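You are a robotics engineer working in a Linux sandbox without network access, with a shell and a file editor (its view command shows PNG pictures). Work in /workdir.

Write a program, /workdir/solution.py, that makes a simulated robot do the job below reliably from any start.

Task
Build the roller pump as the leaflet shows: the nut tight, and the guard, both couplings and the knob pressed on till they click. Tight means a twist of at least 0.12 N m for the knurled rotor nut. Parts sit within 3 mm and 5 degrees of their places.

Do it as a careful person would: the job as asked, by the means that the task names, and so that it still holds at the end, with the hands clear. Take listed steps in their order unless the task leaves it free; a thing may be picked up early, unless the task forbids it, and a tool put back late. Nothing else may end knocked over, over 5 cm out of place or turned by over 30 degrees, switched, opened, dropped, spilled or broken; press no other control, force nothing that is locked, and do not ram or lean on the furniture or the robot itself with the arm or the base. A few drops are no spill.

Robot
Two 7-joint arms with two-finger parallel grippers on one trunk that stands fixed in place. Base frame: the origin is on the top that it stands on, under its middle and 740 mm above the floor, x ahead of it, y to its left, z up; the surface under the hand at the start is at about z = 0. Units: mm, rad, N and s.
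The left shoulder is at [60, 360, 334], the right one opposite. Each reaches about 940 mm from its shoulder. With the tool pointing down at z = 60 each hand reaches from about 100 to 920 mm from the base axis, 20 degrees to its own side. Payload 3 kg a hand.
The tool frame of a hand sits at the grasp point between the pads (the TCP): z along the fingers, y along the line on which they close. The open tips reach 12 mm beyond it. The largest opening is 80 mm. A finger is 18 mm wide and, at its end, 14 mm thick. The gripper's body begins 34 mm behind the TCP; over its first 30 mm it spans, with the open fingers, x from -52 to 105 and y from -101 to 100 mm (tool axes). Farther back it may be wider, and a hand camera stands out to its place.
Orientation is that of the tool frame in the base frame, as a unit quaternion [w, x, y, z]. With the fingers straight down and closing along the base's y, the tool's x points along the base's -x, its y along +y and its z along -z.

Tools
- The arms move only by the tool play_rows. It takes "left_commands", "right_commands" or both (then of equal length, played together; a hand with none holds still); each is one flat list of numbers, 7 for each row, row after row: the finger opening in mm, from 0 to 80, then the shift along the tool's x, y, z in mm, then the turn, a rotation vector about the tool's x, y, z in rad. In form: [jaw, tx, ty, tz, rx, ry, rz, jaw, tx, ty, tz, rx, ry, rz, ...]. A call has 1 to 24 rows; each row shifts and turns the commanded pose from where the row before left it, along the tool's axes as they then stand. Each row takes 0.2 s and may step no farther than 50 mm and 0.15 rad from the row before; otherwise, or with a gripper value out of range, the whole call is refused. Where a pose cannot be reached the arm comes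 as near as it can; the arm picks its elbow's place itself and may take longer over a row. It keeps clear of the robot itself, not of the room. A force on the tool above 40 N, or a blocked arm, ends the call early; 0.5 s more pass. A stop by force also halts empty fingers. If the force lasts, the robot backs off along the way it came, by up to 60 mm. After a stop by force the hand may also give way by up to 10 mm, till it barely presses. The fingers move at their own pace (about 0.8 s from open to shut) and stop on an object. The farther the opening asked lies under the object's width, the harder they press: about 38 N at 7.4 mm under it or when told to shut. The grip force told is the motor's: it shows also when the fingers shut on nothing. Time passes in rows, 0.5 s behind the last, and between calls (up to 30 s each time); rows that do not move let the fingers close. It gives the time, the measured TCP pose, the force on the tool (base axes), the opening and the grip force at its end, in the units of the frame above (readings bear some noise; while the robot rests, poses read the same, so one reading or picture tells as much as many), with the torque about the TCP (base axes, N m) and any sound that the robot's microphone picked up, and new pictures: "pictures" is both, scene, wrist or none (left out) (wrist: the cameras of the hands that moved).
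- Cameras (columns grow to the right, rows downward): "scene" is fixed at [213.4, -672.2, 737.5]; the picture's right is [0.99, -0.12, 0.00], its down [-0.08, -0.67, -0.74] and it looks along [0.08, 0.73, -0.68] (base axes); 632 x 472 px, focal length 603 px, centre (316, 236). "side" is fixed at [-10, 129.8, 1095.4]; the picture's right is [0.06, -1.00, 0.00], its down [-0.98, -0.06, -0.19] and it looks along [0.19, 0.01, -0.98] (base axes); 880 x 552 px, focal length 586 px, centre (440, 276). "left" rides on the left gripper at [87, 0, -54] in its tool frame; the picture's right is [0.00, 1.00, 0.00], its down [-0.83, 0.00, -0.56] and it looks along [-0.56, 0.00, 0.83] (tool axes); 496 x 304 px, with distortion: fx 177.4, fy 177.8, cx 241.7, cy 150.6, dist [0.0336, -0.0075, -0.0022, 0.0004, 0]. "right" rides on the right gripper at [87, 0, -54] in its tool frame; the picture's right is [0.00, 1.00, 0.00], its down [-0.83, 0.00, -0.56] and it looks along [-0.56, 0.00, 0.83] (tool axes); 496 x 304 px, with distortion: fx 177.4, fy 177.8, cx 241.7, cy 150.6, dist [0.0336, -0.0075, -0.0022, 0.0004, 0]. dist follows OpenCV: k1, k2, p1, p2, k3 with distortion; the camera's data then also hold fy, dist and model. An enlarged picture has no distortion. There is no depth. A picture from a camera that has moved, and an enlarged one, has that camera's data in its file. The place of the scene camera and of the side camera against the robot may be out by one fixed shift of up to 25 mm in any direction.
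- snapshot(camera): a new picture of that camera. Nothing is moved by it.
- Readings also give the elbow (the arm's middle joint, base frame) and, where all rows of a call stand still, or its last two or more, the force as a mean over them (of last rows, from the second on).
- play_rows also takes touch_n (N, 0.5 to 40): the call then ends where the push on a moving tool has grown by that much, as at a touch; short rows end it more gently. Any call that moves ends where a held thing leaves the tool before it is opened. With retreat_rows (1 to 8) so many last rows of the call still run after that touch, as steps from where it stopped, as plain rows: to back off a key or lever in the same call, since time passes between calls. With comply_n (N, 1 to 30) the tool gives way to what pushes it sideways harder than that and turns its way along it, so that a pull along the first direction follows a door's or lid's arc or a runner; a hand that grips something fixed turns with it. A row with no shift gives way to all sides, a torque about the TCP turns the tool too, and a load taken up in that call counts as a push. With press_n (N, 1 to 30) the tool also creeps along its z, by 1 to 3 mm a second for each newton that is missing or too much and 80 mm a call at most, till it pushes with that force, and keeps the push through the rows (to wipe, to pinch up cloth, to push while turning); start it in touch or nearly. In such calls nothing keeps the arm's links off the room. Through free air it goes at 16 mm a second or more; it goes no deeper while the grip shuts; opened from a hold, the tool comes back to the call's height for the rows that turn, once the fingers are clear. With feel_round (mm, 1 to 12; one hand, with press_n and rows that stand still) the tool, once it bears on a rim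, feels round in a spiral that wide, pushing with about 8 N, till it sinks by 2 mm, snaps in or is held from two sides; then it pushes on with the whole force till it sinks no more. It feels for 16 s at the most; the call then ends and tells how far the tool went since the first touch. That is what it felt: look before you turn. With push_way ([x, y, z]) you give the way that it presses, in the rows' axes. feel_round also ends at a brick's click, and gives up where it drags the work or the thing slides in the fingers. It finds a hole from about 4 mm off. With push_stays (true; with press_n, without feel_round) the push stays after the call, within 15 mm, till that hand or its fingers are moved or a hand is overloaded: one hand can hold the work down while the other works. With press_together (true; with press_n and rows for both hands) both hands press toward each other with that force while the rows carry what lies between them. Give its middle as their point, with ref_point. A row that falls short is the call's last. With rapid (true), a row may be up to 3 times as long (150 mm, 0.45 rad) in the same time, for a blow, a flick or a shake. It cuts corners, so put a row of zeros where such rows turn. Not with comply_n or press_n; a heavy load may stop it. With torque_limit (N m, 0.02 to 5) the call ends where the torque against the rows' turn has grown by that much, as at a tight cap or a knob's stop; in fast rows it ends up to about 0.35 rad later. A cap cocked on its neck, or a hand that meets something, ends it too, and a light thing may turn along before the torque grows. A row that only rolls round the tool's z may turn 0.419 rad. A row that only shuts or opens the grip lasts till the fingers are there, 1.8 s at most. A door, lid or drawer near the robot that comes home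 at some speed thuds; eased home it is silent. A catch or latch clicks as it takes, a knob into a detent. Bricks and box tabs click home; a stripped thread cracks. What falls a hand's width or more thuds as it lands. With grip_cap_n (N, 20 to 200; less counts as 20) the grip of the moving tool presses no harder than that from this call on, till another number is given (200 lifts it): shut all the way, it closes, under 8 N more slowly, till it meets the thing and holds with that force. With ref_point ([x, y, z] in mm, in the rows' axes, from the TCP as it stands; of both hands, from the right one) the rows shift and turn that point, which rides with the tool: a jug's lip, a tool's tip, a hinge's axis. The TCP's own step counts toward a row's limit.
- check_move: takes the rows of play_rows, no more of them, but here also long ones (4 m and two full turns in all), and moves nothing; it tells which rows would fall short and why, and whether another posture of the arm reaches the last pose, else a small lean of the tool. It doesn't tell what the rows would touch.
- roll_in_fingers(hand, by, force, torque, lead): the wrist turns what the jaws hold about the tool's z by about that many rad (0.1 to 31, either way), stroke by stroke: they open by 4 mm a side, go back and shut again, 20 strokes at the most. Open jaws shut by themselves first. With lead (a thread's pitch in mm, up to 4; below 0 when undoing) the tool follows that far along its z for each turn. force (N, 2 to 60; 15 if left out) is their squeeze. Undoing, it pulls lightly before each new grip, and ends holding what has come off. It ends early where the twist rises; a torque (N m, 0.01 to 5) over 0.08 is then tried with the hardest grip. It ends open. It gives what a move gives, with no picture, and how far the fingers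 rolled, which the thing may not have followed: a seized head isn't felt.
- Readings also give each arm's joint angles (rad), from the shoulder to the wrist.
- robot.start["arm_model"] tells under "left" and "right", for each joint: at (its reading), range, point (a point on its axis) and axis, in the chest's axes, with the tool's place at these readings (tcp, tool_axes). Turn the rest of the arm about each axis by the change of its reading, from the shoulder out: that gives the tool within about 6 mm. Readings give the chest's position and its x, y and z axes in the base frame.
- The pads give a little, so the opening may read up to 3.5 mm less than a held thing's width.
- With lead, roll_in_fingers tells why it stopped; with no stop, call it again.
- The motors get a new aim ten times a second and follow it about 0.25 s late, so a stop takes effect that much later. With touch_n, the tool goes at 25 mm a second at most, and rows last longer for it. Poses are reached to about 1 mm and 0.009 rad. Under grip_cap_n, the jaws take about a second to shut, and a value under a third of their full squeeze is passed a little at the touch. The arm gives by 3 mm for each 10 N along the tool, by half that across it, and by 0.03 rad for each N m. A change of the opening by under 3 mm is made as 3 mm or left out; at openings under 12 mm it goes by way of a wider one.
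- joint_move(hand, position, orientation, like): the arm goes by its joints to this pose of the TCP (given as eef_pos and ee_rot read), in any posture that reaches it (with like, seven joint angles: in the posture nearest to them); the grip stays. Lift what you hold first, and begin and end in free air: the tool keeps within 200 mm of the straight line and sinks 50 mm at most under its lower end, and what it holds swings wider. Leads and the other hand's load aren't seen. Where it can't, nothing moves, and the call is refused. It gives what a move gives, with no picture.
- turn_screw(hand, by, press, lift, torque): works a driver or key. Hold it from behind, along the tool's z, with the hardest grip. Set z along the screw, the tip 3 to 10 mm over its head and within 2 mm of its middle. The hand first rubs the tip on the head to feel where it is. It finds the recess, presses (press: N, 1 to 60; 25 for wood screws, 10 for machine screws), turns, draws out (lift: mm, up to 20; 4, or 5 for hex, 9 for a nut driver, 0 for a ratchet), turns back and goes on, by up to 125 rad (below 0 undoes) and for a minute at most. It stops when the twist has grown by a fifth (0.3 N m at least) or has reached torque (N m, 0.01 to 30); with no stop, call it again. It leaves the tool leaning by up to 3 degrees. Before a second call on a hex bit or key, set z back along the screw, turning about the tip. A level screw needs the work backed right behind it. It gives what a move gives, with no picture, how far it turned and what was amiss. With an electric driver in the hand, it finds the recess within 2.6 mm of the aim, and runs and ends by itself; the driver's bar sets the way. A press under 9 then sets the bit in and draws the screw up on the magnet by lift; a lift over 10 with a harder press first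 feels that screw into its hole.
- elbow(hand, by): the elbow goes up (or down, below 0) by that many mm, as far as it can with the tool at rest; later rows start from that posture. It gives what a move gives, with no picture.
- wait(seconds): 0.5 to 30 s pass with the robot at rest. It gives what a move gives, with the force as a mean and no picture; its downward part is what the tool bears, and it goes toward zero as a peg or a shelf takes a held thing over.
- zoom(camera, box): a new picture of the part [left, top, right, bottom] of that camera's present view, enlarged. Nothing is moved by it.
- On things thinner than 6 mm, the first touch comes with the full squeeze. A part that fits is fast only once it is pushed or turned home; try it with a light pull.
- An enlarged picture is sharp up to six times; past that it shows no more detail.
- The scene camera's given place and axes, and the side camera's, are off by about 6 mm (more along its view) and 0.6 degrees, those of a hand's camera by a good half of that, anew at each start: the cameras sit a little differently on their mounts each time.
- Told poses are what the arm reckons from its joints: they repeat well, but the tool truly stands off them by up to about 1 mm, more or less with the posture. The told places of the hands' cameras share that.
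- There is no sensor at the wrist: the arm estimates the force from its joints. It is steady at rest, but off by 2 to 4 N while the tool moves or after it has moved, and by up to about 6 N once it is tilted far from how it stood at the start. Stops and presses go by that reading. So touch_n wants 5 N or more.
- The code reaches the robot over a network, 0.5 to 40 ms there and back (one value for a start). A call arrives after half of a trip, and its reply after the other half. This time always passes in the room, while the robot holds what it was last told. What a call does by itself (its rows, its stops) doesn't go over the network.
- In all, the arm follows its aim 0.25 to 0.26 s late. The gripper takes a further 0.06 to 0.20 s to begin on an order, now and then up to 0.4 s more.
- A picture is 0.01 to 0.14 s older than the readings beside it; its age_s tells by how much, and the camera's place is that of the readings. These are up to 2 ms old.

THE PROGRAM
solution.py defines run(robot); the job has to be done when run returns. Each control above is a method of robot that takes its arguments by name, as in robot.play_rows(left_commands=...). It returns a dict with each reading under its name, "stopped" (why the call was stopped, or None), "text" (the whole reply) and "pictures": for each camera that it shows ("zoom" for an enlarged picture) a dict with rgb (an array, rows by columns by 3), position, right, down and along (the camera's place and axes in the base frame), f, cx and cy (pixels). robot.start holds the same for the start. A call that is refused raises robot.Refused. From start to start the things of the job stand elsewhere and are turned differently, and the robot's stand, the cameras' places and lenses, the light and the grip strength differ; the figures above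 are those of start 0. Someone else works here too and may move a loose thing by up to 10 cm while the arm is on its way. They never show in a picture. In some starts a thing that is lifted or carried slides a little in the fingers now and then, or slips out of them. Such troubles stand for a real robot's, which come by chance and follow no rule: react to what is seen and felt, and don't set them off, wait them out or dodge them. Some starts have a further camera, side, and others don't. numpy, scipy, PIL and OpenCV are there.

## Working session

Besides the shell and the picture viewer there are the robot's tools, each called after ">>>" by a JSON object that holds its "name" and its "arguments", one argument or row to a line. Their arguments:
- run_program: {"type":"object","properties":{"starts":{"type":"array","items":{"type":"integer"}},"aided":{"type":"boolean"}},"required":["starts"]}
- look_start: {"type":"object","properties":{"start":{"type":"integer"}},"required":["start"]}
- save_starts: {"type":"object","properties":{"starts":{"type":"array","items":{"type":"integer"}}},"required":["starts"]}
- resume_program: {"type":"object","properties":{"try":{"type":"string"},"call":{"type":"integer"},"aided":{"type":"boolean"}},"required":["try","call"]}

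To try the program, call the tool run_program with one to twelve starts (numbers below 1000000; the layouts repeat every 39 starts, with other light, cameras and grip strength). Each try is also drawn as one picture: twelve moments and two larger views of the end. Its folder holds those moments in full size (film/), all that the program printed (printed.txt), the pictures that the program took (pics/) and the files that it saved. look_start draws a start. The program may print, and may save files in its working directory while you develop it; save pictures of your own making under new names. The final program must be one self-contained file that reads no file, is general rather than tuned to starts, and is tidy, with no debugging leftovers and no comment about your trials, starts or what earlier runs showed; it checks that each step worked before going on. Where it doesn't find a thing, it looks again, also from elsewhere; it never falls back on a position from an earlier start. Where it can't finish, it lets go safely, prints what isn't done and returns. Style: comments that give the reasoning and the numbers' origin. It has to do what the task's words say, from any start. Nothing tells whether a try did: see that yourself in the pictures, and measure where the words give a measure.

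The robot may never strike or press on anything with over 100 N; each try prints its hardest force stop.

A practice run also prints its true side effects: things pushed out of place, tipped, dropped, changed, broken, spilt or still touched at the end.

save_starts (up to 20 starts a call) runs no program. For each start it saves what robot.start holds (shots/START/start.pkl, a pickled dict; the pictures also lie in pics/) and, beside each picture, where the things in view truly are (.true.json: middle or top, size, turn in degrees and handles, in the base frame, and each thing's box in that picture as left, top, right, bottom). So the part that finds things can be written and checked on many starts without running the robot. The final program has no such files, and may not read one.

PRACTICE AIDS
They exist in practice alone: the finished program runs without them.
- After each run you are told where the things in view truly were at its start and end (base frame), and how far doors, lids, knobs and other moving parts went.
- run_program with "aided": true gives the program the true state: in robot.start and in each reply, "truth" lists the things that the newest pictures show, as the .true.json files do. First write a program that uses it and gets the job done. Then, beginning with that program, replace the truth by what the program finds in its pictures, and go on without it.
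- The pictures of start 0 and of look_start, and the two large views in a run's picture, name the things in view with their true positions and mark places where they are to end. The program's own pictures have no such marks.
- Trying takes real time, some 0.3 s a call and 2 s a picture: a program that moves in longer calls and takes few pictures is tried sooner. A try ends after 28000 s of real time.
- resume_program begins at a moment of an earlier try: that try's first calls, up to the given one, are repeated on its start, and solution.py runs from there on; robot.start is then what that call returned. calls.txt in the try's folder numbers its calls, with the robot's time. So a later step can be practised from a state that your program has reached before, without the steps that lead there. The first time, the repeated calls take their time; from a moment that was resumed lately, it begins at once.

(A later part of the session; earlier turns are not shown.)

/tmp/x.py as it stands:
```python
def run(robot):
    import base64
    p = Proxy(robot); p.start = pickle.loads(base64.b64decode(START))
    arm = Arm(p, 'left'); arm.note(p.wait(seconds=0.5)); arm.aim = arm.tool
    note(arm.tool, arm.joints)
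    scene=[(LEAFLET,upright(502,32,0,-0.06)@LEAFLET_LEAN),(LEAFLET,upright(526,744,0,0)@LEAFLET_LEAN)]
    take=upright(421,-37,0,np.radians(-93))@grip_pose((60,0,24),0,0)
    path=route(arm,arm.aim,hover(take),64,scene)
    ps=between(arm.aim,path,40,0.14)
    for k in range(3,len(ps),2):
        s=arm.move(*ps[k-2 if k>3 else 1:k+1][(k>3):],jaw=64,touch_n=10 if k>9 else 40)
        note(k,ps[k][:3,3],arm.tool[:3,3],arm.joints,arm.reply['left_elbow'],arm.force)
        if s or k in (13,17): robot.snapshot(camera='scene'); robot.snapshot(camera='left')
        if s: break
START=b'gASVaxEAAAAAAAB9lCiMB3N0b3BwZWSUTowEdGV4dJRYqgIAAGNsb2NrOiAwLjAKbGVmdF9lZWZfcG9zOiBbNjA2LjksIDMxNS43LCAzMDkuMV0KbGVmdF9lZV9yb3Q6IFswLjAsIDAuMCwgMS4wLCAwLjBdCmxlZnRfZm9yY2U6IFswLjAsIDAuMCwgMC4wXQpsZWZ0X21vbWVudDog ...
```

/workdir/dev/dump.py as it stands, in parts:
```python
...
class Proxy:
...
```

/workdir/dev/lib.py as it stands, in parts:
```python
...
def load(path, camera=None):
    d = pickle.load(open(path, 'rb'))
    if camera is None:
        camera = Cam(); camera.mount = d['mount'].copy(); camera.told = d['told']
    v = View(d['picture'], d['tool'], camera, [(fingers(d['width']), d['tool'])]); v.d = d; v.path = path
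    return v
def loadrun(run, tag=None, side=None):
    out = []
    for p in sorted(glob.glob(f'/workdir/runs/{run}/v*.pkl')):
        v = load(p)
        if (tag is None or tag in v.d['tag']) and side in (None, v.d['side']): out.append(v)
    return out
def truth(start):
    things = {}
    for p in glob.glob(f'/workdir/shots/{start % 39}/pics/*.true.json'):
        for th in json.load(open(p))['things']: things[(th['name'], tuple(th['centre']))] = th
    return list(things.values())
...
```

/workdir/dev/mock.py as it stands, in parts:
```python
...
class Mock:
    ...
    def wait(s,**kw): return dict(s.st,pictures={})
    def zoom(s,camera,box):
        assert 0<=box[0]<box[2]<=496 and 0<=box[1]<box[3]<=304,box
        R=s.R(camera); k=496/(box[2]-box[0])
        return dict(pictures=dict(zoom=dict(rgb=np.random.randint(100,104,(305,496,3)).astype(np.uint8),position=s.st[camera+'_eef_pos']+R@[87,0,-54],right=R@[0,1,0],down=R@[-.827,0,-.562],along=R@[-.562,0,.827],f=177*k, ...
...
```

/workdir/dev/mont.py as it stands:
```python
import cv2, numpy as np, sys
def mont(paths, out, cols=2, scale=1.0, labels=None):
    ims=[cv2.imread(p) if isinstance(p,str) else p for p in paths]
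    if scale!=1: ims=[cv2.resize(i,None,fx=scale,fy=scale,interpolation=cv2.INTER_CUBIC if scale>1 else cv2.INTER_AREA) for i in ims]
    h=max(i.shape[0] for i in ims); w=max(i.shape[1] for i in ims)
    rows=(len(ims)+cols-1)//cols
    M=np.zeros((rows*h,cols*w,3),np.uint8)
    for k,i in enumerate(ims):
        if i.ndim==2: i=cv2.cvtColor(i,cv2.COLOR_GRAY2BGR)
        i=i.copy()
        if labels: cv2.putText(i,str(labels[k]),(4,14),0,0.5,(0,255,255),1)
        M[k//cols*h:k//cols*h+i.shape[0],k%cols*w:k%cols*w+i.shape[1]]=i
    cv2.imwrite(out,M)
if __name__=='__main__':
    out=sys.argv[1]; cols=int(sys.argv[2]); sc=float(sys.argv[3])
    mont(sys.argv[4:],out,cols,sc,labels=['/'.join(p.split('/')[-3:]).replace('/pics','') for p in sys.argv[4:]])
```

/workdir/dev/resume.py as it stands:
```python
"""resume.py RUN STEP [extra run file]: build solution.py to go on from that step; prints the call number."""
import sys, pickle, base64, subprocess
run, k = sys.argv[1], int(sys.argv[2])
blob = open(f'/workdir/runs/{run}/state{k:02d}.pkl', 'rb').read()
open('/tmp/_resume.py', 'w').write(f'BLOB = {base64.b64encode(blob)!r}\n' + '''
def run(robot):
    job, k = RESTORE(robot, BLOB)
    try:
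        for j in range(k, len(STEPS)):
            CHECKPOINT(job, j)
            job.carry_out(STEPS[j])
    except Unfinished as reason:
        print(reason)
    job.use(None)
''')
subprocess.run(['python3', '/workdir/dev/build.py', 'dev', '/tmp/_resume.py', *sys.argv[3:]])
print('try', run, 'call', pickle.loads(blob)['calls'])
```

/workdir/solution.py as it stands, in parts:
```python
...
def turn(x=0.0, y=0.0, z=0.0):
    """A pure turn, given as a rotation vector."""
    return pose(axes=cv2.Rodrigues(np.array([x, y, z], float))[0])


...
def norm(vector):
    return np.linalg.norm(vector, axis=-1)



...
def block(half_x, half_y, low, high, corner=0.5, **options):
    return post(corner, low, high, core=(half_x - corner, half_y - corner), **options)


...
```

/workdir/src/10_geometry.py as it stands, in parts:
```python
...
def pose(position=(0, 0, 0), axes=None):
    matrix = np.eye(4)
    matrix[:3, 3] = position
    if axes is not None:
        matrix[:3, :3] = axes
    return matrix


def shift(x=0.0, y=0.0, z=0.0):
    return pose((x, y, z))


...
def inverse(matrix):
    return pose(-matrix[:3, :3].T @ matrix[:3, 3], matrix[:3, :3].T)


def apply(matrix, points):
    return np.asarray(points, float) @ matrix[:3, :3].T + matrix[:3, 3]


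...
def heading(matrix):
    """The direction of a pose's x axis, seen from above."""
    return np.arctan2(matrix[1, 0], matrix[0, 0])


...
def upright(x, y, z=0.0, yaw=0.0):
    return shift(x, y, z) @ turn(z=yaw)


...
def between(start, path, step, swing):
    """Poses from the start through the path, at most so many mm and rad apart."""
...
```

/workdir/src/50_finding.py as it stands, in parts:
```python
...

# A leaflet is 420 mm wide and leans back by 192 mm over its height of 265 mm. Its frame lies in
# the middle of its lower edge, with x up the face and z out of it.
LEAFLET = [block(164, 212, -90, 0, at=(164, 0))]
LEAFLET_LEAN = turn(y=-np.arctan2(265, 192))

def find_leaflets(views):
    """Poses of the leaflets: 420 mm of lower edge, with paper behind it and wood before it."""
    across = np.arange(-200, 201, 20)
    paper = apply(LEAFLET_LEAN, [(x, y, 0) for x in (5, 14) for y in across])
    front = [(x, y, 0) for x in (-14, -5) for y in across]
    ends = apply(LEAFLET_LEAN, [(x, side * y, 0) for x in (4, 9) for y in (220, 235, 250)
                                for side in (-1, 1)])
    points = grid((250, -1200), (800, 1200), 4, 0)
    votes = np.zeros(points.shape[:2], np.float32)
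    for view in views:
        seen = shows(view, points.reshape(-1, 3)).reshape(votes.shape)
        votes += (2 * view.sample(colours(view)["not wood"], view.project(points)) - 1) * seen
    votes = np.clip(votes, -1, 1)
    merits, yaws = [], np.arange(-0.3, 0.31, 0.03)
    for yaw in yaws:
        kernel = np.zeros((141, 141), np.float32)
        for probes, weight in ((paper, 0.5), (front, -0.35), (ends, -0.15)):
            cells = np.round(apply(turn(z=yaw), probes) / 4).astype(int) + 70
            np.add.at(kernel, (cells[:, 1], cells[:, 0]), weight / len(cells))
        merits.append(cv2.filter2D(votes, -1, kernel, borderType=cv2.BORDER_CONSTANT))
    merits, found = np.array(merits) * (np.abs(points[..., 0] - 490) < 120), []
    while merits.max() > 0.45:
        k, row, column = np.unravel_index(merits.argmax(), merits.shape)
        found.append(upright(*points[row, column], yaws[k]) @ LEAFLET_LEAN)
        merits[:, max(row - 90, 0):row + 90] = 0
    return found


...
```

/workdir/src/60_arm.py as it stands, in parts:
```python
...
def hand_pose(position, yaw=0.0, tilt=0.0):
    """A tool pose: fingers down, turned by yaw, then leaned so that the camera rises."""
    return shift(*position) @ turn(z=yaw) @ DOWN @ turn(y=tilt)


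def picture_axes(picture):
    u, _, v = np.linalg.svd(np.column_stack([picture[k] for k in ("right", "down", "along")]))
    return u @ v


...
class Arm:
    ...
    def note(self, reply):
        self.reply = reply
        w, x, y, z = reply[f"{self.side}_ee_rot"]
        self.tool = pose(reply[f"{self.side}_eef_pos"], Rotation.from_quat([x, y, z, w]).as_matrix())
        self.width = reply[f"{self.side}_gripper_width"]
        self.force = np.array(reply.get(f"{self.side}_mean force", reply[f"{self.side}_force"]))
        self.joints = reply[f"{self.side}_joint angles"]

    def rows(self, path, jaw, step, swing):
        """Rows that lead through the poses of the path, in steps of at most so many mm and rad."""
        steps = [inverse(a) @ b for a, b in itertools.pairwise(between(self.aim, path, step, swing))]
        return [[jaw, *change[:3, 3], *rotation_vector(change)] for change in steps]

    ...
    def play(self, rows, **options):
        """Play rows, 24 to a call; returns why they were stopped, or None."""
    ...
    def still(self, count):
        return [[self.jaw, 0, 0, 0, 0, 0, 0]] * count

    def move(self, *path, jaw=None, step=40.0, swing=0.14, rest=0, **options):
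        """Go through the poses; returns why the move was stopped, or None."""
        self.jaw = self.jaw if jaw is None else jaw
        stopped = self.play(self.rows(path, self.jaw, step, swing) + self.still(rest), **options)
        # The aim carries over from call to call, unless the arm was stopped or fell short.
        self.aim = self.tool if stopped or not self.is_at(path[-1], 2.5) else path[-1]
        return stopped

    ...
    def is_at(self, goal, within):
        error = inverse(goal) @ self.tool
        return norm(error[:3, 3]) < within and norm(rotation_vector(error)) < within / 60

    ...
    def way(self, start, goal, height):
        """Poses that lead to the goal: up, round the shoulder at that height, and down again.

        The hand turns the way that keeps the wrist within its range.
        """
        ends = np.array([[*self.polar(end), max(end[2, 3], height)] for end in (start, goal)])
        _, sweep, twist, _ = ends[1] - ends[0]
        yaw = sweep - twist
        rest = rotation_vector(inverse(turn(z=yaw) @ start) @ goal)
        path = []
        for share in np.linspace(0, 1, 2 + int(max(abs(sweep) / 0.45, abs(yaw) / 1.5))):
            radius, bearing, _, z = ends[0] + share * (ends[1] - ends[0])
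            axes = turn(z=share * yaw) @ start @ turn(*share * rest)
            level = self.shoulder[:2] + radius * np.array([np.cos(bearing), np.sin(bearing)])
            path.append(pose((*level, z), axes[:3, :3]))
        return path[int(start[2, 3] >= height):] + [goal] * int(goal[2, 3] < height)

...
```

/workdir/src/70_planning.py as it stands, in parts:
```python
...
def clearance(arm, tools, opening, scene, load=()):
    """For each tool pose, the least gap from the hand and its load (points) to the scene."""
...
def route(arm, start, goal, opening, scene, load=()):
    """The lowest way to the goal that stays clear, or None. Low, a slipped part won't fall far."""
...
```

View /tmp/a.png

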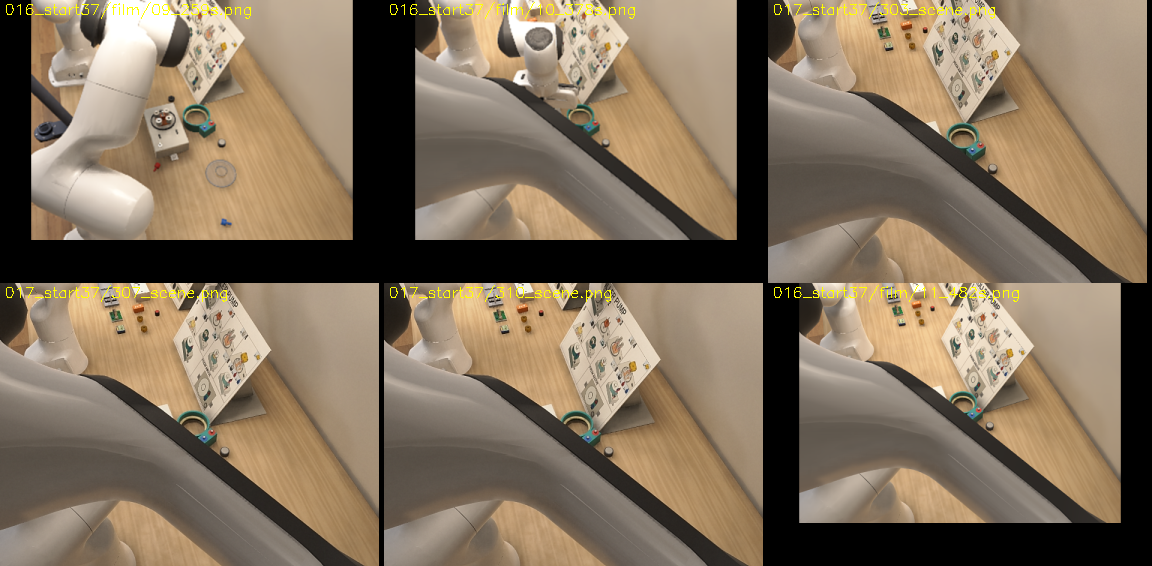

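```bash
cd /workdir && cat > /tmp/m.py <<'E'
exec(open('/workdir/dev/lib.py').read())
fs=sorted(glob.glob('runs/016_start37/film/*'))[5:10]+sorted(glob.glob('runs/017_start37/film/*'))[5:10]
fs=sorted(fs,key=lambda f:int(f.split('_')[-1][:-5]))
ims=[cv2.imread(f) for f in fs]; print(ims[0].shape)
ims=[i[:330,230:520] for i in ims]
mont(ims,'/tmp/a.png',5,0.75,labels=[f.split('_')[-1] for f in fs])
E
python3 /tmp/m.py; grep -n "" runs/016_start37/calls.txt | awk '$2>135 && $2<262' | grep -v "check_move" | awk '{printf "%s:%s:%s ", $1,$2,substr($4,1,4)}' | sed 's/[0-9]*:\([0-9]*\):/\1:/g'
```

```text
(400, 640, 3)
113:136.5:join 116:141.9:play 117:144.4:play 118:144.4:zoom 119:145.4:play 120:147.1:play 121:148.5:play 122:148.5:zoom 123:149.5:play 124:149.5:zoom 125:150.7:play 127:152.2:play 128:153.8:play 129:153.8:zoom 130:154.8:play 131:156.7:play 132:159.2:play 133:162.7:play 134:163.5:play 135:164.8:play 136:165.9:play 137:167.3:play 138:167.3:zoom 140:172.9:play 141:174.9:play 144:178.9:play 145:179.0:zoom 146:180.0:play 147:181.7:play 148:183.0:play 149:183.1:zoom 150:184.3:play 151:184.3:zoom 152:185.4:play 154:189.4:play 155:191.0:play 156:191.0:zoom 157:192.2:play 158:193.8:play 159:196.5:play 160:200.0:play 161:200.8:play 162:202.0:play 163:203.1:play 164:204.5:play 165:204.5:zoom 166:206.9:play 167:211.4:join 170:216.3:play 171:216.3:zoom 172:217.3:play 173:219.1:play 174:220.4:play 175:220.4:zoom 176:221.6:play 177:221.7:zoom 178:222.8:play 180:225.6:play 181:227.3:play 182:227.3:zoom 183:228.6:play 184:230.1:play 185:232.7:play 186:236.2:play 187:236.9:play 188:238.1:play 189:239.2:play 190:240.5:play 191:240.5:zoom 192:242.8:play 193:247.4:join 196:253.8:play 197:259.0:play 198:259.1:zoom 199:260.1:play 200:261.8:play 
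```

View /tmp/a.png

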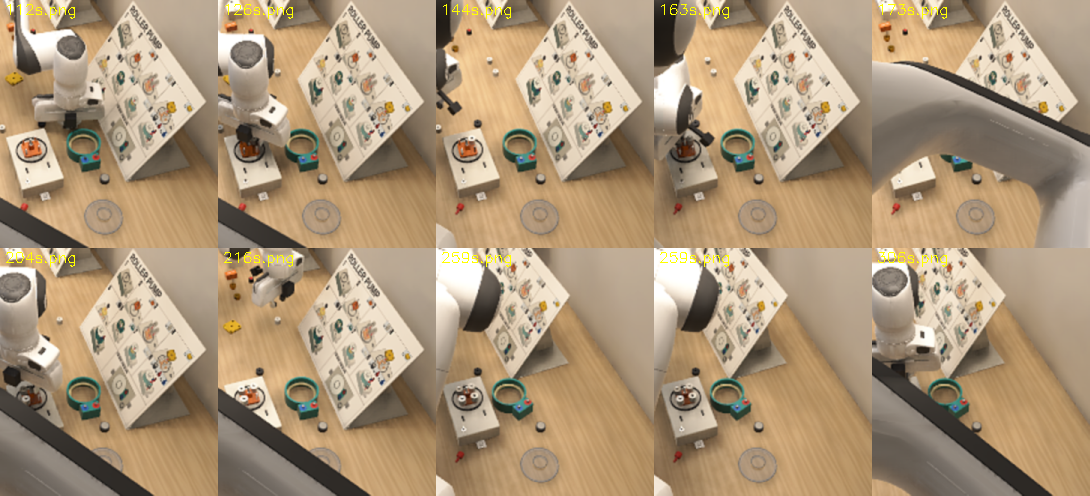

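```bash
cd /workdir && cat > /tmp/m.py <<'E'
exec(open('/workdir/dev/lib.py').read())
j=json.load(open('runs/017_start37/pics/307_scene.json'))
def bp(u,v):
    r=np.array(j['along'])+np.array(j['right'])*(u-j['cx'])/j['f']+np.array(j['down'])*(v-j['cy'])/j['f']; p=np.array(j['position']); return p-r*p[2]/r[2]
print(bp(414,283),bp(353,203),bp(350,237))
from mock import Mock
m=Mock(37); arm=Arm(m,'right')
scene=[(LEAFLET,upright(502,32,0,-0.06)@LEAFLET_LEAN),(LEAFLET,upright(526,744,0,0)@LEAFLET_LEAN)]
v=loadrun('016_start37','pick plate')[0]
print(v.tool[:3,3],v.d['joints'])
start=hand_pose((210,-760,420),-1.2)
path=route(arm,start,v.tool,60,scene)
ps=between(start,path,40,0.14)
c=clearance(arm,ps,60,scene)
for p,cc in list(zip(ps,c))[14::2]: print(p[:3,3].round(),round(np.degrees(heading(p))),round(cc))
E
python3 /tmp/m.py; sed -n 56,61p runs/016_start37/log.txt | cut -c1-200; grep -n -A8 "\] plate" runs/016_start37/log.txt | cut -c1-200
```

```text
[ 487.43 -190.82    0.  ] [455.95   8.29  -0.  ] [421.41 -64.38  -0.  ]
[309.9 313.7  92.6] [0.841, 0.892, 0.482, 1.452, -0.466, 0.913, -0.497]
[ 588. -462.  337.] -173 224
[ 618. -393.  326.] -163 163
[ 633. -324.  315.] -154 117
[ 632. -254.  306.] -145 74
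[ 631. -184.  296.] -137 31
[ 631. -114.  287.] -128 19
[600. -46. 277.] -120 40
[568.  23. 268.] -111 51
[537.  91. 258.] -102 70
[495. 149. 249.] -94 102
[442. 196. 241.] -87 142
[389. 243. 232.] -79 182
[336. 290. 224.] -72 230
[310. 314. 188.] -68 223
[310. 314. 124.] -68 159
[169s v45]   down [-0.07  0.15  0.25] [0.78, 0.6] [-0.53 -0.33 -0.4 ]
[170s v45]   gripped 19.10 [ 0.73  0.   15.15]
[176s v47]   gate 24.70 held [-0.57 -0.01 -0.03] [-0.    0.35 -0.  ] 0.57 host [-0.28  0.37 -0.08] -1.88 0.58
[179s v47]   passed [ 0.1  -0.98 19.84] [ 0.2 -0.9  1.6] None
[182s v47]   in [ 0.03 -0.2   0.54] [ 0.8 -1.   2.9] None left joints allow a turn about the tool's z of: [4.712, -0.873]
[187s v47]    press 8.00 {} [291.4 -45.6  70.4] [ 1.46 -1.15  7.5 ] left joints allow a turn about the tool's z of: [4.712, -0.873]
64:[192s v48] plate
65-[192s v48]    untwist left [2.705, -0.953, -1.695, 2.419, -1.215, 1.037, 1.033]
66-[197s v48]   plan right 0 12 2.04 [306.29 313.64   4.  ]
67-[205s v49]   hover [-1.8   0.66  0.  ] 0.96
68-[208s v50]   down [ 0.26 -0.54  1.3 ] [1.0, 0.87] [ 0.04 -0.1   0.  ]
69-[210s v50]   gripped 47.50 [ 0.53  0.   12.  ]
70-[219s v52]   gate 20.10 held [-1.39 -0.01 -0.06] [-0.    0.46 -0.  ] 0.15 host [-0.03 -0.24 -0.12] -0.70 0.60
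71-[222s v52]   passed [ 0.34  0.92 14.84] [1.3 2.3 0.8] None
72-[224s v53]   gate 6.10 held [ 0.07 -0.01  0.01] [ 0.    0.12 -0.01] 0.15 host [ 0.23 -0.01  0.  ] 0.19 0.04
```

```bash
cd /workdir && python3 - <<'E'
s=open('/tmp/x.py').read(); tail=s[s.index('START='):] if '\nSTART=' not in s else s[s.index('\nSTART=')+1:]
open('/tmp/x.py','w').write('''
def run(robot):
    import base64
    p = Proxy(robot); p.start = pickle.loads(base64.b64decode(START))
    arm = Arm(p, 'right'); arm.note(p.wait(seconds=0.5)); arm.aim = arm.tool
    note(arm.tool[:3,3], arm.joints)
    scene=[(LEAFLET,upright(502,32,0,-0.06)@LEAFLET_LEAN),(LEAFLET,upright(526,744,0,0)@LEAFLET_LEAN)]
    goal=hand_pose((310,314,92.6),np.radians(112))
    path=route(arm,arm.aim,goal,60,scene)
    ps=between(arm.aim,path,40,0.14)
    arm.move(*ps[1:17],jaw=60)
    for k in range(18,32,2):
        s=arm.move(ps[k-1],ps[k],jaw=60)
        note(k,ps[k][:3,3],arm.tool[:3,3],arm.joints,arm.reply['right_elbow'],arm.force)
        robot.snapshot(camera='scene'); robot.snapshot(camera='side') if 'side' in p.start.get('cams','') else 0
        if k in (20,22,24): robot.snapshot(camera='left'); robot.snapshot(camera='right')
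        if s: break
'''+tail)
E
python3 dev/build.py dev /tmp/x.py
```

```text
(no output)
```

>>> {"name": "resume_program", "arguments": {
  "try": "016_start37",
  "call": 195
}}

```text
start 37: the program ran to its end; ended at 260 s after 22 calls; force stops 0; side effects: none; picture: runs/018_start37/film.png
truly, at the start (base frame, mm): pump rotor middle [345.0, 226.0, 16.0], turned -54.0 degrees; nylon roller middle [457.0, 356.0, 9.0], turned -153.0 degrees; nylon roller middle [412.0, 54.0, 9.0], turned -72.0 degrees; nylon roller middle [458.0, 288.0, 9.0], turned -22.0 degrees; nylon roller middle [219.0, 104.0, 9.0], turned -53.0 degrees; rotor plate middle [305.0, 313.0, 4.0], turned 113.0 degrees; hose cassette middle [421.0, -52.0, 25.0], turned -93.0 degrees; knurled rotor nut middle [336.0, 89.0, 7.0], turned 106.0 degrees; rotor guard middle [396.0, -255.0, 12.0], turned -8.0 degrees; inlet coupling middle [352.0, -404.0, 9.0], turned -34.0 degrees; outlet coupling middle [210.0, -173.0, 9.0], turned -134.0 degrees; speed knob middle [440.0, -154.0, 9.0], turned -120.0 degrees; pump leaflet middle [598.0, 28.0, 133.0], turned -93.0 degrees; thumb nut middle [360.0, 455.0, 9.0], turned 90.0 degrees; reading knob middle [435.0, 540.0, 9.0], turned 90.0 degrees; thumb nut middle [360.0, 520.0, 9.0], turned 90.0 degrees
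truly, at the end (base frame, mm): pump rotor middle [275.0, -28.0, 64.0], turned -91.0 degrees; nylon roller middle [257.0, -44.0, 65.0], turned 116.0 degrees; nylon roller middle [292.0, -11.0, 65.0], turned -101.0 degrees; nylon roller middle [291.0, -45.0, 65.0], turned -7.0 degrees; nylon roller middle [258.0, -10.0, 65.0], turned -38.0 degrees; rotor plate middle [305.0, 313.0, 4.0], turned 113.0 degrees; hose cassette middle [421.0, -52.0, 25.0], turned -93.0 degrees; knurled rotor nut middle [336.0, 89.0, 7.0], turned 106.0 degrees; rotor guard middle [396.0, -255.0, 12.0], turned -8.0 degrees; inlet coupling middle [352.0, -404.0, 9.0], turned -34.0 degrees; outlet coupling middle [210.0, -173.0, 9.0], turned -134.0 degrees; speed knob middle [440.0, -154.0, 9.0], turned -120.0 degrees; pump leaflet middle [598.0, 28.0, 133.0], turned -93.0 degrees; meter chassis middle [275.0, 750.0, 32.0], turned -90.0 degrees; meter cover middle [405.0, 750.0, 23.0], turned -90.0 degrees; optics block middle [286.0, 920.0, 10.0], turned -90.0 degrees
```

```bash
cd /workdir && cat runs/018_start37/log.txt | cut -c1-250; python3 - <<'E'
exec(open('/workdir/dev/lib.py').read())
fs=sorted(glob.glob('runs/018_start37/pics/*scene.png'))[-7:]
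mont([cv2.imread(f)[:330,200:560] for f in fs[:6]],'/tmp/a.png',3,0.9)
E
```

```text
[275s v0] [ 209.5 -760.6  420.3] [-0.742, -0.456, -0.398, 2.267, -0.182, 1.304, 0.148]
[279s v0] 18 [ 633.01 -324.46  315.38] [ 633.  -325.6  315.6] [-0.047, 0.094, 0.112, 1.993, -0.019, 1.054, -0.377] [172.1, -356.2, 640.7] [ 0.5 -0.6 -0.1]
[280s v0] 20 [ 632.45 -254.48  305.84] [ 632.1 -256.   305.9] [0.017, 0.126, 0.171, 1.981, -0.031, 1.038, -0.396] [180.0, -344.1, 637.0] [ 1.2 -0.3 -1.1]
[283s v0] 22 [ 631.89 -184.5   296.3 ] [ 632.1 -185.9  295.9] [0.082, 0.187, 0.227, 1.93, -0.054, 1.031, -0.419] [194.9, -330.0, 629.9] [0.6 0.7 0.8]
[284s v0] 24 [ 631.33 -114.52  286.77] [ 631.2 -115.1  287.2] [0.15, 0.271, 0.279, 1.841, -0.091, 1.044, -0.442] [216.0, -313.9, 616.9] [ 1.  -0.2 -0.4]
[286s v0] 26 [600.05 -45.84 277.23] [599.5 -47.  277.2] [0.22, 0.291, 0.333, 1.845, -0.113, 1.025, -0.452] [215.9, -297.1, 614.0] [1.3 0.5 0.9]
[288s v0] 28 [568.78  22.84 267.69] [569.   21.5 267.7] [0.298, 0.347, 0.384, 1.799, -0.152, 1.026, -0.457] [222.0, -277.9, 604.9] [ 1.6 -1.2 -0.8]
[289s v0] 30 [537.51  91.52 258.15] [536.9  90.2 258.7] [0.386, 0.428, 0.428, 1.717, -0.201, 1.044, -0.475] [232.0, -253.1, 591.1] [1.1 0.1 0.3]
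```

View /tmp/a.png

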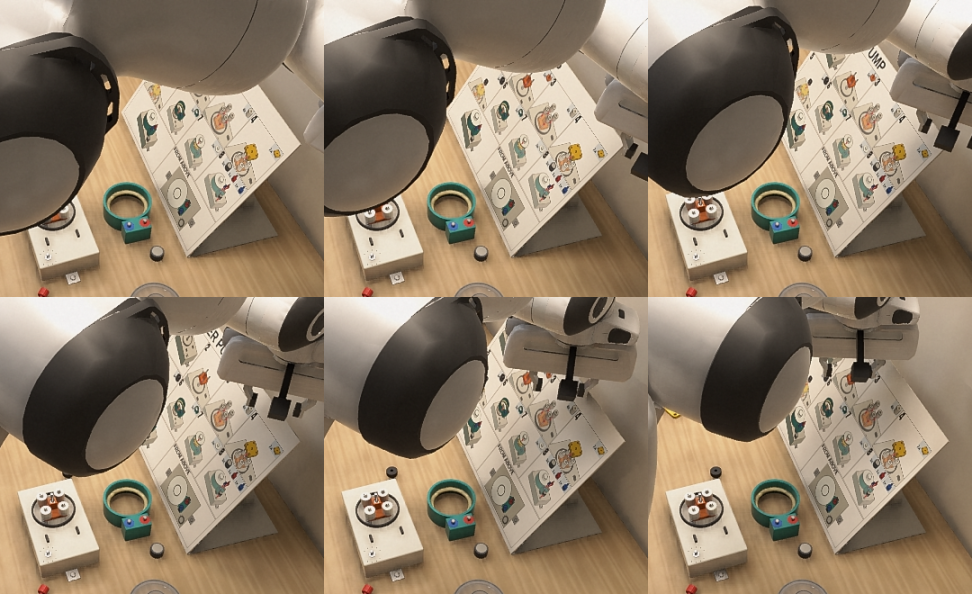

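```bash
cd /workdir && cat > /tmp/x.py <<'E'
def run(robot):
    s = robot.start
    print({k: v for k, v in s.items() if k.startswith('right') or k == 'stopped'})
    robot.snapshot(camera='scene')
E
python3 dev/build.py dev /tmp/x.py
```

```text
(no output)
```

>>> {"name": "resume_program", "arguments": {
  "try": "016_start37",
  "call": 196
}}

```text
start 37: the program ran to its end; ended at 254 s after 1 calls; force stops 0; side effects: none; picture: runs/019_start37/film.png
truly, at the start (base frame, mm): pump rotor middle [345.0, 226.0, 16.0], turned -54.0 degrees; nylon roller middle [457.0, 356.0, 9.0], turned -153.0 degrees; nylon roller middle [412.0, 54.0, 9.0], turned -72.0 degrees; nylon roller middle [458.0, 288.0, 9.0], turned -22.0 degrees; nylon roller middle [219.0, 104.0, 9.0], turned -53.0 degrees; rotor plate middle [305.0, 313.0, 4.0], turned 113.0 degrees; hose cassette middle [421.0, -52.0, 25.0], turned -93.0 degrees; knurled rotor nut middle [336.0, 89.0, 7.0], turned 106.0 degrees; rotor guard middle [396.0, -255.0, 12.0], turned -8.0 degrees; inlet coupling middle [352.0, -404.0, 9.0], turned -34.0 degrees; outlet coupling middle [210.0, -173.0, 9.0], turned -134.0 degrees; speed knob middle [440.0, -154.0, 9.0], turned -120.0 degrees; pump leaflet middle [598.0, 28.0, 133.0], turned -93.0 degrees; thumb nut middle [360.0, 455.0, 9.0], turned 90.0 degrees; reading knob middle [435.0, 540.0, 9.0], turned 90.0 degrees; thumb nut middle [360.0, 520.0, 9.0], turned 90.0 degrees
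truly, at the end (base frame, mm): pump rotor middle [275.0, -28.0, 64.0], turned -91.0 degrees; nylon roller middle [257.0, -44.0, 65.0], turned 116.0 degrees; nylon roller middle [292.0, -11.0, 65.0], turned -101.0 degrees; nylon roller middle [291.0, -45.0, 65.0], turned -7.0 degrees; nylon roller middle [258.0, -10.0, 65.0], turned -38.0 degrees; rotor plate middle [305.0, 313.0, 4.0], turned 113.0 degrees; hose cassette middle [421.0, -52.0, 25.0], turned -93.0 degrees; knurled rotor nut middle [336.0, 89.0, 7.0], turned 106.0 degrees; rotor guard middle [396.0, -255.0, 12.0], turned -8.0 degrees; inlet coupling middle [352.0, -404.0, 9.0], turned -34.0 degrees; outlet coupling middle [210.0, -173.0, 9.0], turned -134.0 degrees; speed knob middle [440.0, -154.0, 9.0], turned -120.0 degrees; pump leaflet middle [598.0, 28.0, 133.0], turned -93.0 degrees; meter chassis middle [275.0, 750.0, 32.0], turned -90.0 degrees; meter cover middle [405.0, 750.0, 23.0], turned -90.0 degrees; optics block middle [286.0, 920.0, 10.0], turned -90.0 degrees
{'stopped': None, 'right_eef_pos': [631.2, -116.0, 285.2], 'right_ee_rot': [0.0, -0.437, 0.9, 0.003], 'right_force': [0.0, 0.2, -0.7], 'right_moment': [-0.08, 0.04, -0.07], 'right_gripper_width': 60.1, 'right_finger_force': 0.1, 'right_joint angles': [0.147, 0.271, 0.278, 1.848, -0.08, 1.037, -0.449], 'right_elbow': [216.0, -314.0, 616.8], "right joints allow a turn about the tool's z of": [2.618, -3.316]}
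```

```bash
cd /workdir && python3 - <<'E'
import pickle,base64,numpy as np
d=pickle.load(open('/workdir/shots/37/start.pkl','rb'))
d={**{n:v for n,v in d.items() if n!='pictures'},'pictures':{s:{**d['pictures'][s],'rgb':np.zeros((304,496,0))} for s in('left','right')}}
open('/tmp/x.py','w').write('''
def run(robot):
    import base64
    p = Proxy(robot); p.start = pickle.loads(base64.b64decode(START))
    arm = Arm(p, 'right'); arm.note(robot.start)
    scene=[(LEAFLET,upright(502,32,0,-0.06)@LEAFLET_LEAN),(LEAFLET,upright(526,744,0,0)@LEAFLET_LEAN)]
    goal=hand_pose((310,314,92.6),np.radians(112)); start=hand_pose((210,-760,420),-1.2)
    path=route(arm,start,goal,60,scene)
    ps=between(start,path,40,0.14); arm.aim=ps[24]
    for k in range(30,len(ps)+2,3):
        k=min(k,len(ps)-1)
        s=arm.move(*ps[(25 if k==30 else k-2):k+1],jaw=60)
        note(k,ps[k][:3,3],arm.tool[:3,3],arm.joints,arm.reply['right_elbow'],arm.force)
        robot.snapshot(camera='scene')
        if s: break
'''+f'START={base64.b64encode(pickle.dumps(d))!r}\n')
E
python3 dev/build.py dev /tmp/x.py
```

```text
(no output)
```

>>> {"name": "resume_program", "arguments": {
  "try": "016_start37",
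  "call": 196
}}

```text
start 37: the program ran to its end; ended at 257 s after 4 calls; force stops 1, the hardest at 50 N; side effects: none; picture: runs/020_start37/film.png
truly, at the start (base frame, mm): pump rotor middle [345.0, 226.0, 16.0], turned -54.0 degrees; nylon roller middle [457.0, 356.0, 9.0], turned -153.0 degrees; nylon roller middle [412.0, 54.0, 9.0], turned -72.0 degrees; nylon roller middle [458.0, 288.0, 9.0], turned -22.0 degrees; nylon roller middle [219.0, 104.0, 9.0], turned -53.0 degrees; rotor plate middle [305.0, 313.0, 4.0], turned 113.0 degrees; hose cassette middle [421.0, -52.0, 25.0], turned -93.0 degrees; knurled rotor nut middle [336.0, 89.0, 7.0], turned 106.0 degrees; rotor guard middle [396.0, -255.0, 12.0], turned -8.0 degrees; inlet coupling middle [352.0, -404.0, 9.0], turned -34.0 degrees; outlet coupling middle [210.0, -173.0, 9.0], turned -134.0 degrees; speed knob middle [440.0, -154.0, 9.0], turned -120.0 degrees; pump leaflet middle [598.0, 28.0, 133.0], turned -93.0 degrees; thumb nut middle [360.0, 455.0, 9.0], turned 90.0 degrees; reading knob middle [435.0, 540.0, 9.0], turned 90.0 degrees; thumb nut middle [360.0, 520.0, 9.0], turned 90.0 degrees
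truly, at the end (base frame, mm): pump rotor middle [275.0, -28.0, 64.0], turned -91.0 degrees; nylon roller middle [257.0, -44.0, 65.0], turned 116.0 degrees; nylon roller middle [292.0, -11.0, 65.0], turned -101.0 degrees; nylon roller middle [291.0, -45.0, 65.0], turned -7.0 degrees; nylon roller middle [258.0, -10.0, 65.0], turned -38.0 degrees; rotor plate middle [305.0, 313.0, 4.0], turned 113.0 degrees; hose cassette middle [396.0, -47.0, 25.0], turned -69.0 degrees; knurled rotor nut middle [336.0, 89.0, 7.0], turned 106.0 degrees; rotor guard middle [396.0, -255.0, 12.0], turned -8.0 degrees; inlet coupling middle [352.0, -404.0, 9.0], turned -34.0 degrees; outlet coupling middle [210.0, -173.0, 9.0], turned -134.0 degrees; speed knob middle [440.0, -154.0, 9.0], turned -120.0 degrees; pump leaflet middle [520.0, 238.0, 133.0], turned -86.0 degrees; meter chassis middle [275.0, 750.0, 32.0], turned -90.0 degrees; meter cover middle [405.0, 750.0, 23.0], turned -90.0 degrees; optics block middle [286.0, 920.0, 10.0], turned -90.0 degrees
```

```bash
cd /workdir && cat runs/020_start37/log.txt | cut -c1-250; python3 - <<'E'
exec(open('/workdir/dev/lib.py').read())
fs=sorted(glob.glob('runs/020_start37/pics/*scene.png'))[-5:]
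mont([cv2.imread(f)[:330,100:560] for f in fs[:6]],'/tmp/a.png',3,0.7)
E
```

```text
[4s v0] 30 [537.32  91.62 258.1 ] [541.7  88.7 270.8] [0.391, 0.401, 0.417, 1.73, -0.222, 1.023, -0.452] [224.9, -256.0, 595.9] [ 5.1 -8.1 22.3]
[5s v0]     #2 play_rows [528.3, 116.0, 267.5] stops so far: 1, the hardest at 50 N | stopped in row 3 (right hand): the force on the tool passed its limit at 50 N (the readings are from after the stop); the commanded pose is now the measured one
[5s v0] 33 [468.77 172.95 245.  ] [528.3 116.  267.5] [0.431, 0.438, 0.429, 1.686, -0.244, 1.04, -0.454] [228.7, -244.2, 589.2] [-1.5  0.9 -2.5]
```

View /tmp/a.png

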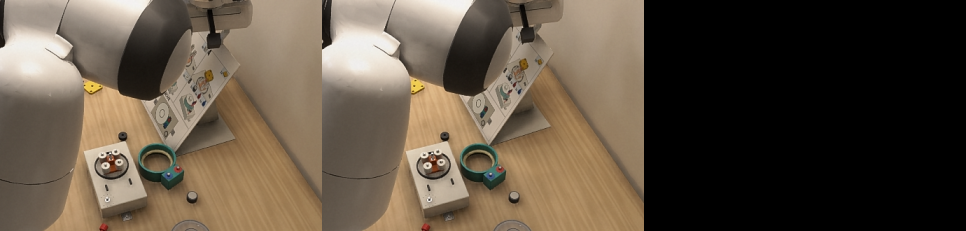

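```bash
cd /workdir && cat > /tmp/m.py <<'E'
exec(open('/workdir/dev/lib.py').read())
ims=[]
for s in (37,0,18):
  for cam in ('scene',):
    j=json.load(open(f'shots/{s}/pics/000_{cam}.json')); im=cv2.imread(f'shots/{s}/pics/000_{cam}.png')
    t=[t for t in truth(s) if t['name']=='pump leaflet'][0]; print(t)
    yaw=np.radians(t['turn']+90) if 'turn' in t else np.radians([v for k,v in t.items() if 'turn' in k or 'yaw' in k][0]+90)
    F=upright(t['centre'][0],t['centre'][1],0,yaw)@shift(x=-96.5)
    C=pose(j['position'],picture_axes(j))
    def pr(P): q=apply(inverse(C),apply(F,P)); return q[:,:2]/q[:,2:]*j['f']+[j['cx'],j['cy']]
    im=cv2.resize(im,None,fx=2,fy=2)
    for d,c in ((192,(0,0,255)),(134,(0,255,0)),(100,(255,0,0))):
        cv2.polylines(im,[np.int32(pr(np.array([(0,-210,0),(0,210,0),(d,210,265),(d,-210,265)]))*2)],True,c,1,cv2.LINE_AA)
    cv2.polylines(im,[np.int32(pr(np.array([(0,-210,0),(193,-210,0),(193,210,0)]))*2)],False,(0,255,255),1,cv2.LINE_AA)
    ims.append(im[:700,560:1200])
mont(ims,'/tmp/a.png',3,0.62)
E
python3 /tmp/m.py
```

```text
{'name': 'pump leaflet', 'centre': [598.0, 28.0, 133.0], 'size': [420.0, 193.0, 265.0], 'yaw': -93.0, 'tilt': 0, 'foot_top_z': [0.0, 265.0], 'box': [-16, 6, 203, 225]}
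{'name': 'pump leaflet', 'centre': [573.0, 34.0, 133.0], 'size': [420.0, 193.0, 265.0], 'yaw': -89.0, 'tilt': 0, 'foot_top_z': [0.0, 265.0], 'box': [-16, 93, 187, 241]}
{'name': 'pump leaflet', 'centre': [615.0, -46.0, 133.0], 'size': [420.0, 193.0, 265.0], 'yaw': -89.0, 'tilt': 0, 'foot_top_z': [0.0, 265.0], 'box': [-16, 102, 216, 283]}
```

View /tmp/a.png

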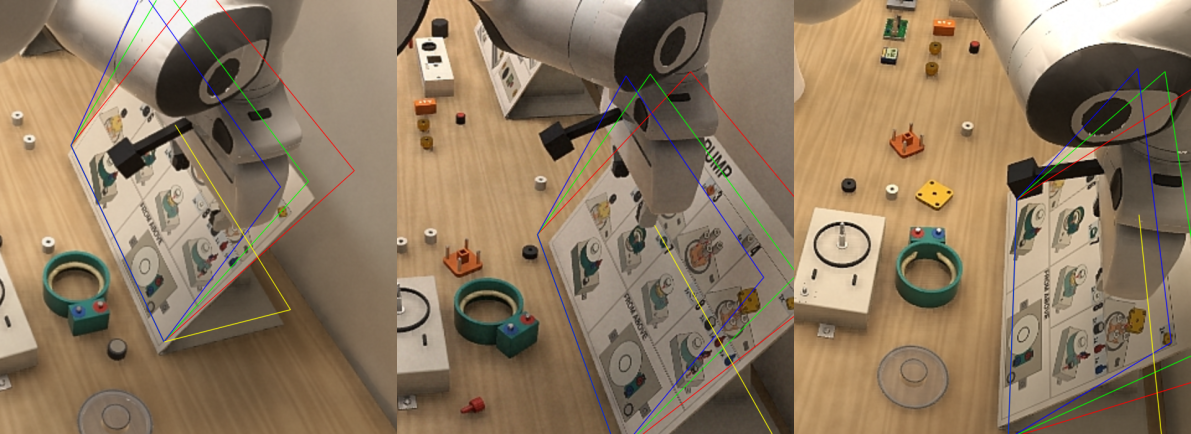

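```bash
cd /workdir
python3 - <<'E'
p='/workdir/src/50_finding.py'; s=open(p).read()
a=s.index("# A leaflet is 420 mm"); b=s.index("def find_leaflets")
s=s[:a]+'''# A leaflet is an A3 sheet that leans back by 138 mm over its height of 265 mm. Its frame lies in
# the middle of its lower edge, with x up the face and z out of it. It slides at a touch too light
# to be felt, so its solid is 6 mm too big all round, which is how well it is located.
LEAFLET = [block(155, 216, -90, 6, at=(150, 0))]
LEAFLET_LEAN = turn(y=-np.arctan2(265, 138))


'''+s[b:]
open(p,'w').write(s)
p='/workdir/src/60_arm.py'; s=open(p).read()
s=s.replace('''            path.append(pose((*level, z), axes[:3, :3]))
''','''            level[0] = min(level[0], max(start[0, 3], goal[0, 3], 380))  # short of the leaflet
            path.append(pose((*level, z), axes[:3, :3]))
''')
s=s.replace('''            self.aim = self.tool
        except self.robot.Refused as refusal:''','''            self.aim = goal if self.is_at(goal, 2.5) else self.tool
        except self.robot.Refused as refusal:''')
open(p,'w').write(s)
E
cat > /tmp/x.py <<'E'
def run(robot):
    p = Proxy(robot); arm = Arm(p, 'right')
    rng = np.random.default_rng(0); res = {}
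    for k in range(5):
        spot = hand_pose((rng.uniform(260, 340), rng.uniform(-120, 60), 200), rng.uniform(-0.5, 2))
        for mode in ('none', 'pos', 'full', 'pos touch', 'half'):
            arm.move(shift(30, -30, 60) @ spot); arm.move(shift(z=45) @ spot)
            out = []
            for h, step in ((26, 4), (22, 2), (20, 2), (15, 1.5), (0, 3)):
                goal = shift(z=h) @ spot; miss = arm.aim[:3, 3] - arm.tool[:3, 3]
                if h == 26: first = miss
                aim = {'none': goal, 'pos': shift(*miss) @ goal, 'pos touch': shift(*miss) @ goal, 'full': goal @ inverse(arm.tool) @ arm.aim, 'half': shift(*(miss if h == 26 else 0.5 * miss + 0.5 * last)) @ goal}[mode]
                last = aim[:3, 3] - goal[:3, 3]
                arm.play(arm.rows([aim], 80, step, 0.05), **(dict(touch_n=8) if 'touch' in mode else {})); arm.aim = aim
                out.append((arm.tool[:2, 3] - goal[:2, 3]))
            res.setdefault(mode, []).append(norm(np.array(out)))
            note(k, mode, np.array(out).ravel())
    for m, v in res.items(): print(m, np.sqrt((np.array(v) ** 2).mean(0)), np.max(v, 0))
E
python3 dev/build.py dev /tmp/x.py
```

```text
(no output)
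```

>>> {"name": "run_program", "arguments": {
  "starts": [18]
}}

```text
start 18: the program ran to its end; ended at 215 s after 175 calls; force stops 0; side effects: none; picture: runs/021_start18/film.png
truly, at the start (base frame, mm): pump rotor middle [339.0, 247.0, 16.0], turned 129.0 degrees; nylon roller middle [330.0, 126.0, 9.0], turned 169.0 degrees; nylon roller middle [141.0, -31.0, 9.0], turned -136.0 degrees; nylon roller middle [439.0, 300.0, 9.0], turned -150.0 degrees; nylon roller middle [180.0, -91.0, 9.0], turned -159.0 degrees; rotor plate middle [399.0, 137.0, 4.0], turned -29.0 degrees; hose cassette middle [404.0, -25.0, 25.0], turned 98.0 degrees; knurled rotor nut middle [258.0, 129.0, 7.0], turned 86.0 degrees; rotor guard middle [405.0, -203.0, 12.0], turned -116.0 degrees; inlet coupling middle [469.0, -307.0, 9.0], turned -7.0 degrees; outlet coupling middle [512.0, -369.0, 9.0], turned 110.0 degrees; speed knob middle [354.0, -378.0, 9.0], turned -11.0 degrees; pump leaflet middle [615.0, -46.0, 133.0], turned -89.0 degrees; thumb nut middle [360.0, 455.0, 9.0], turned 90.0 degrees; thumb nut middle [360.0, 520.0, 9.0], turned 90.0 degrees; reading knob middle [435.0, 540.0, 9.0], turned 90.0 degrees
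truly, at the end (base frame, mm): pump rotor middle [339.0, 247.0, 16.0], turned 129.0 degrees; nylon roller middle [330.0, 126.0, 9.0], turned 169.0 degrees; nylon roller middle [141.0, -31.0, 9.0], turned -136.0 degrees; nylon roller middle [439.0, 300.0, 9.0], turned -150.0 degrees; nylon roller middle [180.0, -91.0, 9.0], turned -159.0 degrees; rotor plate middle [399.0, 137.0, 4.0], turned -29.0 degrees; hose cassette middle [404.0, -25.0, 25.0], turned 98.0 degrees; knurled rotor nut middle [258.0, 129.0, 7.0], turned 86.0 degrees; rotor guard middle [405.0, -203.0, 12.0], turned -116.0 degrees; inlet coupling middle [469.0, -307.0, 9.0], turned -7.0 degrees; outlet coupling middle [512.0, -369.0, 9.0], turned 110.0 degrees; speed knob middle [354.0, -378.0, 9.0], turned -11.0 degrees; pump leaflet middle [615.0, -46.0, 133.0], turned -89.0 degrees; thumb nut middle [360.0, 455.0, 9.0], turned 90.0 degrees; thumb nut middle [360.0, 520.0, 9.0], turned 90.0 degrees; reading knob middle [435.0, 540.0, 9.0], turned 90.0 degrees
none [1.13 1.06 1.2  1.23 1.04] [1.81 1.51 1.64 1.75 1.65]
pos [0.57 0.33 0.52 0.45 0.4 ] [0.84 0.53 0.96 0.59 0.49]
full [0.42 0.51 0.66 0.42 0.52] [0.6  0.69 1.06 0.53 0.73]
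pos touch [0.7  0.56 0.65 0.51 0.75] [0.96 0.81 0.87 0.95 0.94]
half [0.52 0.63 0.52 0.38 0.48] [0.74 0.84 0.78 0.61 0.96]
```

```bash
cd /workdir && head -10 runs/021_start18/log.txt | cut -c1-150
```

```text
[5s v0] 0 none [-0.06 -0.16  0.04  0.04 -0.06  0.24  0.14 -0.16  0.04 -0.36]
[9s v0] 0 pos [ 0.84  0.04 -0.06 -0.16 -0.06 -0.16  0.14  0.24 -0.16 -0.46]
[13s v0] 0 full [ 0.04 -0.06  0.24  0.34 -0.46 -0.96  0.34  0.24 -0.26 -0.06]
[17s v0] 0 pos touch [-0.86  0.44  0.44 -0.46  0.24  0.44  0.44  0.84 -0.76 -0.56]
[21s v0] 0 half [ 0.04  0.54  0.14  0.74  0.14 -0.16  0.04  0.14 -0.06  0.14]
[26s v0] 1 none [ 0.18 -0.19  0.08 -0.79  0.38 -0.89  0.38 -0.49  0.28 -0.49]
[30s v0] 1 pos [ 0.48 -0.19 -0.52 -0.09  0.38 -0.09  0.58  0.01 -0.02 -0.29]
[35s v0] 1 full [ 0.18 -0.29  0.28  0.31  0.28  0.31 -0.12  0.51 -0.62 -0.39]
[39s v0] 1 pos touch [ 0.18  0.41  0.18  0.51  0.78 -0.39 -0.42  0.01 -0.42 -0.19]
[44s v0] 1 half [-0.22 -0.09  0.78  0.31  0.78  0.01  0.18 -0.59 -0.22 -0.09]
```

```bash
cd /workdir && cat > /tmp/x.py <<'E'
def run(robot):
    p = Proxy(robot); arm = Arm(p, 'right')
    rng = np.random.default_rng(0)
    for k in range(4):
        spot = hand_pose((rng.uniform(260, 340), rng.uniform(-120, 60), 200), rng.uniform(-0.5, 2))
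        arm.move(shift(30, -30, 60) @ spot); arm.move(shift(z=25) @ spot); arm.move(spot, step=4)
        out = [arm.tool[:3, 3] - spot[:3, 3]]
        for _ in range(3):
            arm.note(p.wait(seconds=0.5)); out.append(arm.tool[:3, 3] - spot[:3, 3])
        pic = p.zoom(camera='right', box=[200, 100, 300, 160])['pictures']['zoom']
        note(k, 'wait', np.array(out).ravel(), 'pic', pic['position'] - apply(arm.tool, arm.camera.told[:3, 3]))
        out = []
        for _ in range(5):
            aim = shift(*(spot[:3, 3] - arm.tool[:3, 3])) @ arm.aim
            arm.play(arm.rows([aim], 80, 4, 0.05) + arm.still(1)); arm.aim = aim; out.append(arm.tool[:3, 3] - spot[:3, 3])
        note(k, 'iter', np.array(out).ravel())
        out = []
        for _ in range(8):
            aim = shift(z=-1.5) @ arm.aim; spot = shift(z=-1.5) @ spot
            arm.play(arm.rows([aim], 80, 4, 0.05) + arm.still(1)); arm.aim = aim; out.append(arm.tool[:3, 3] - spot[:3, 3])
        note(k, 'down', np.array(out).T)
E
python3 dev/build.py dev /tmp/x.py
```

```text
(no output)
```

>>> {"name": "resume_program", "arguments": {
  "try": "021_start18",
  "call": 0
}}

```text
refused: call: 1 to 175 in that try
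```

```bash
cd /workdir && cat runs/022_start18/log.txt | cut -c1-150
```

```text
cat: runs/022_start18/log.txt: No such file or directory
```

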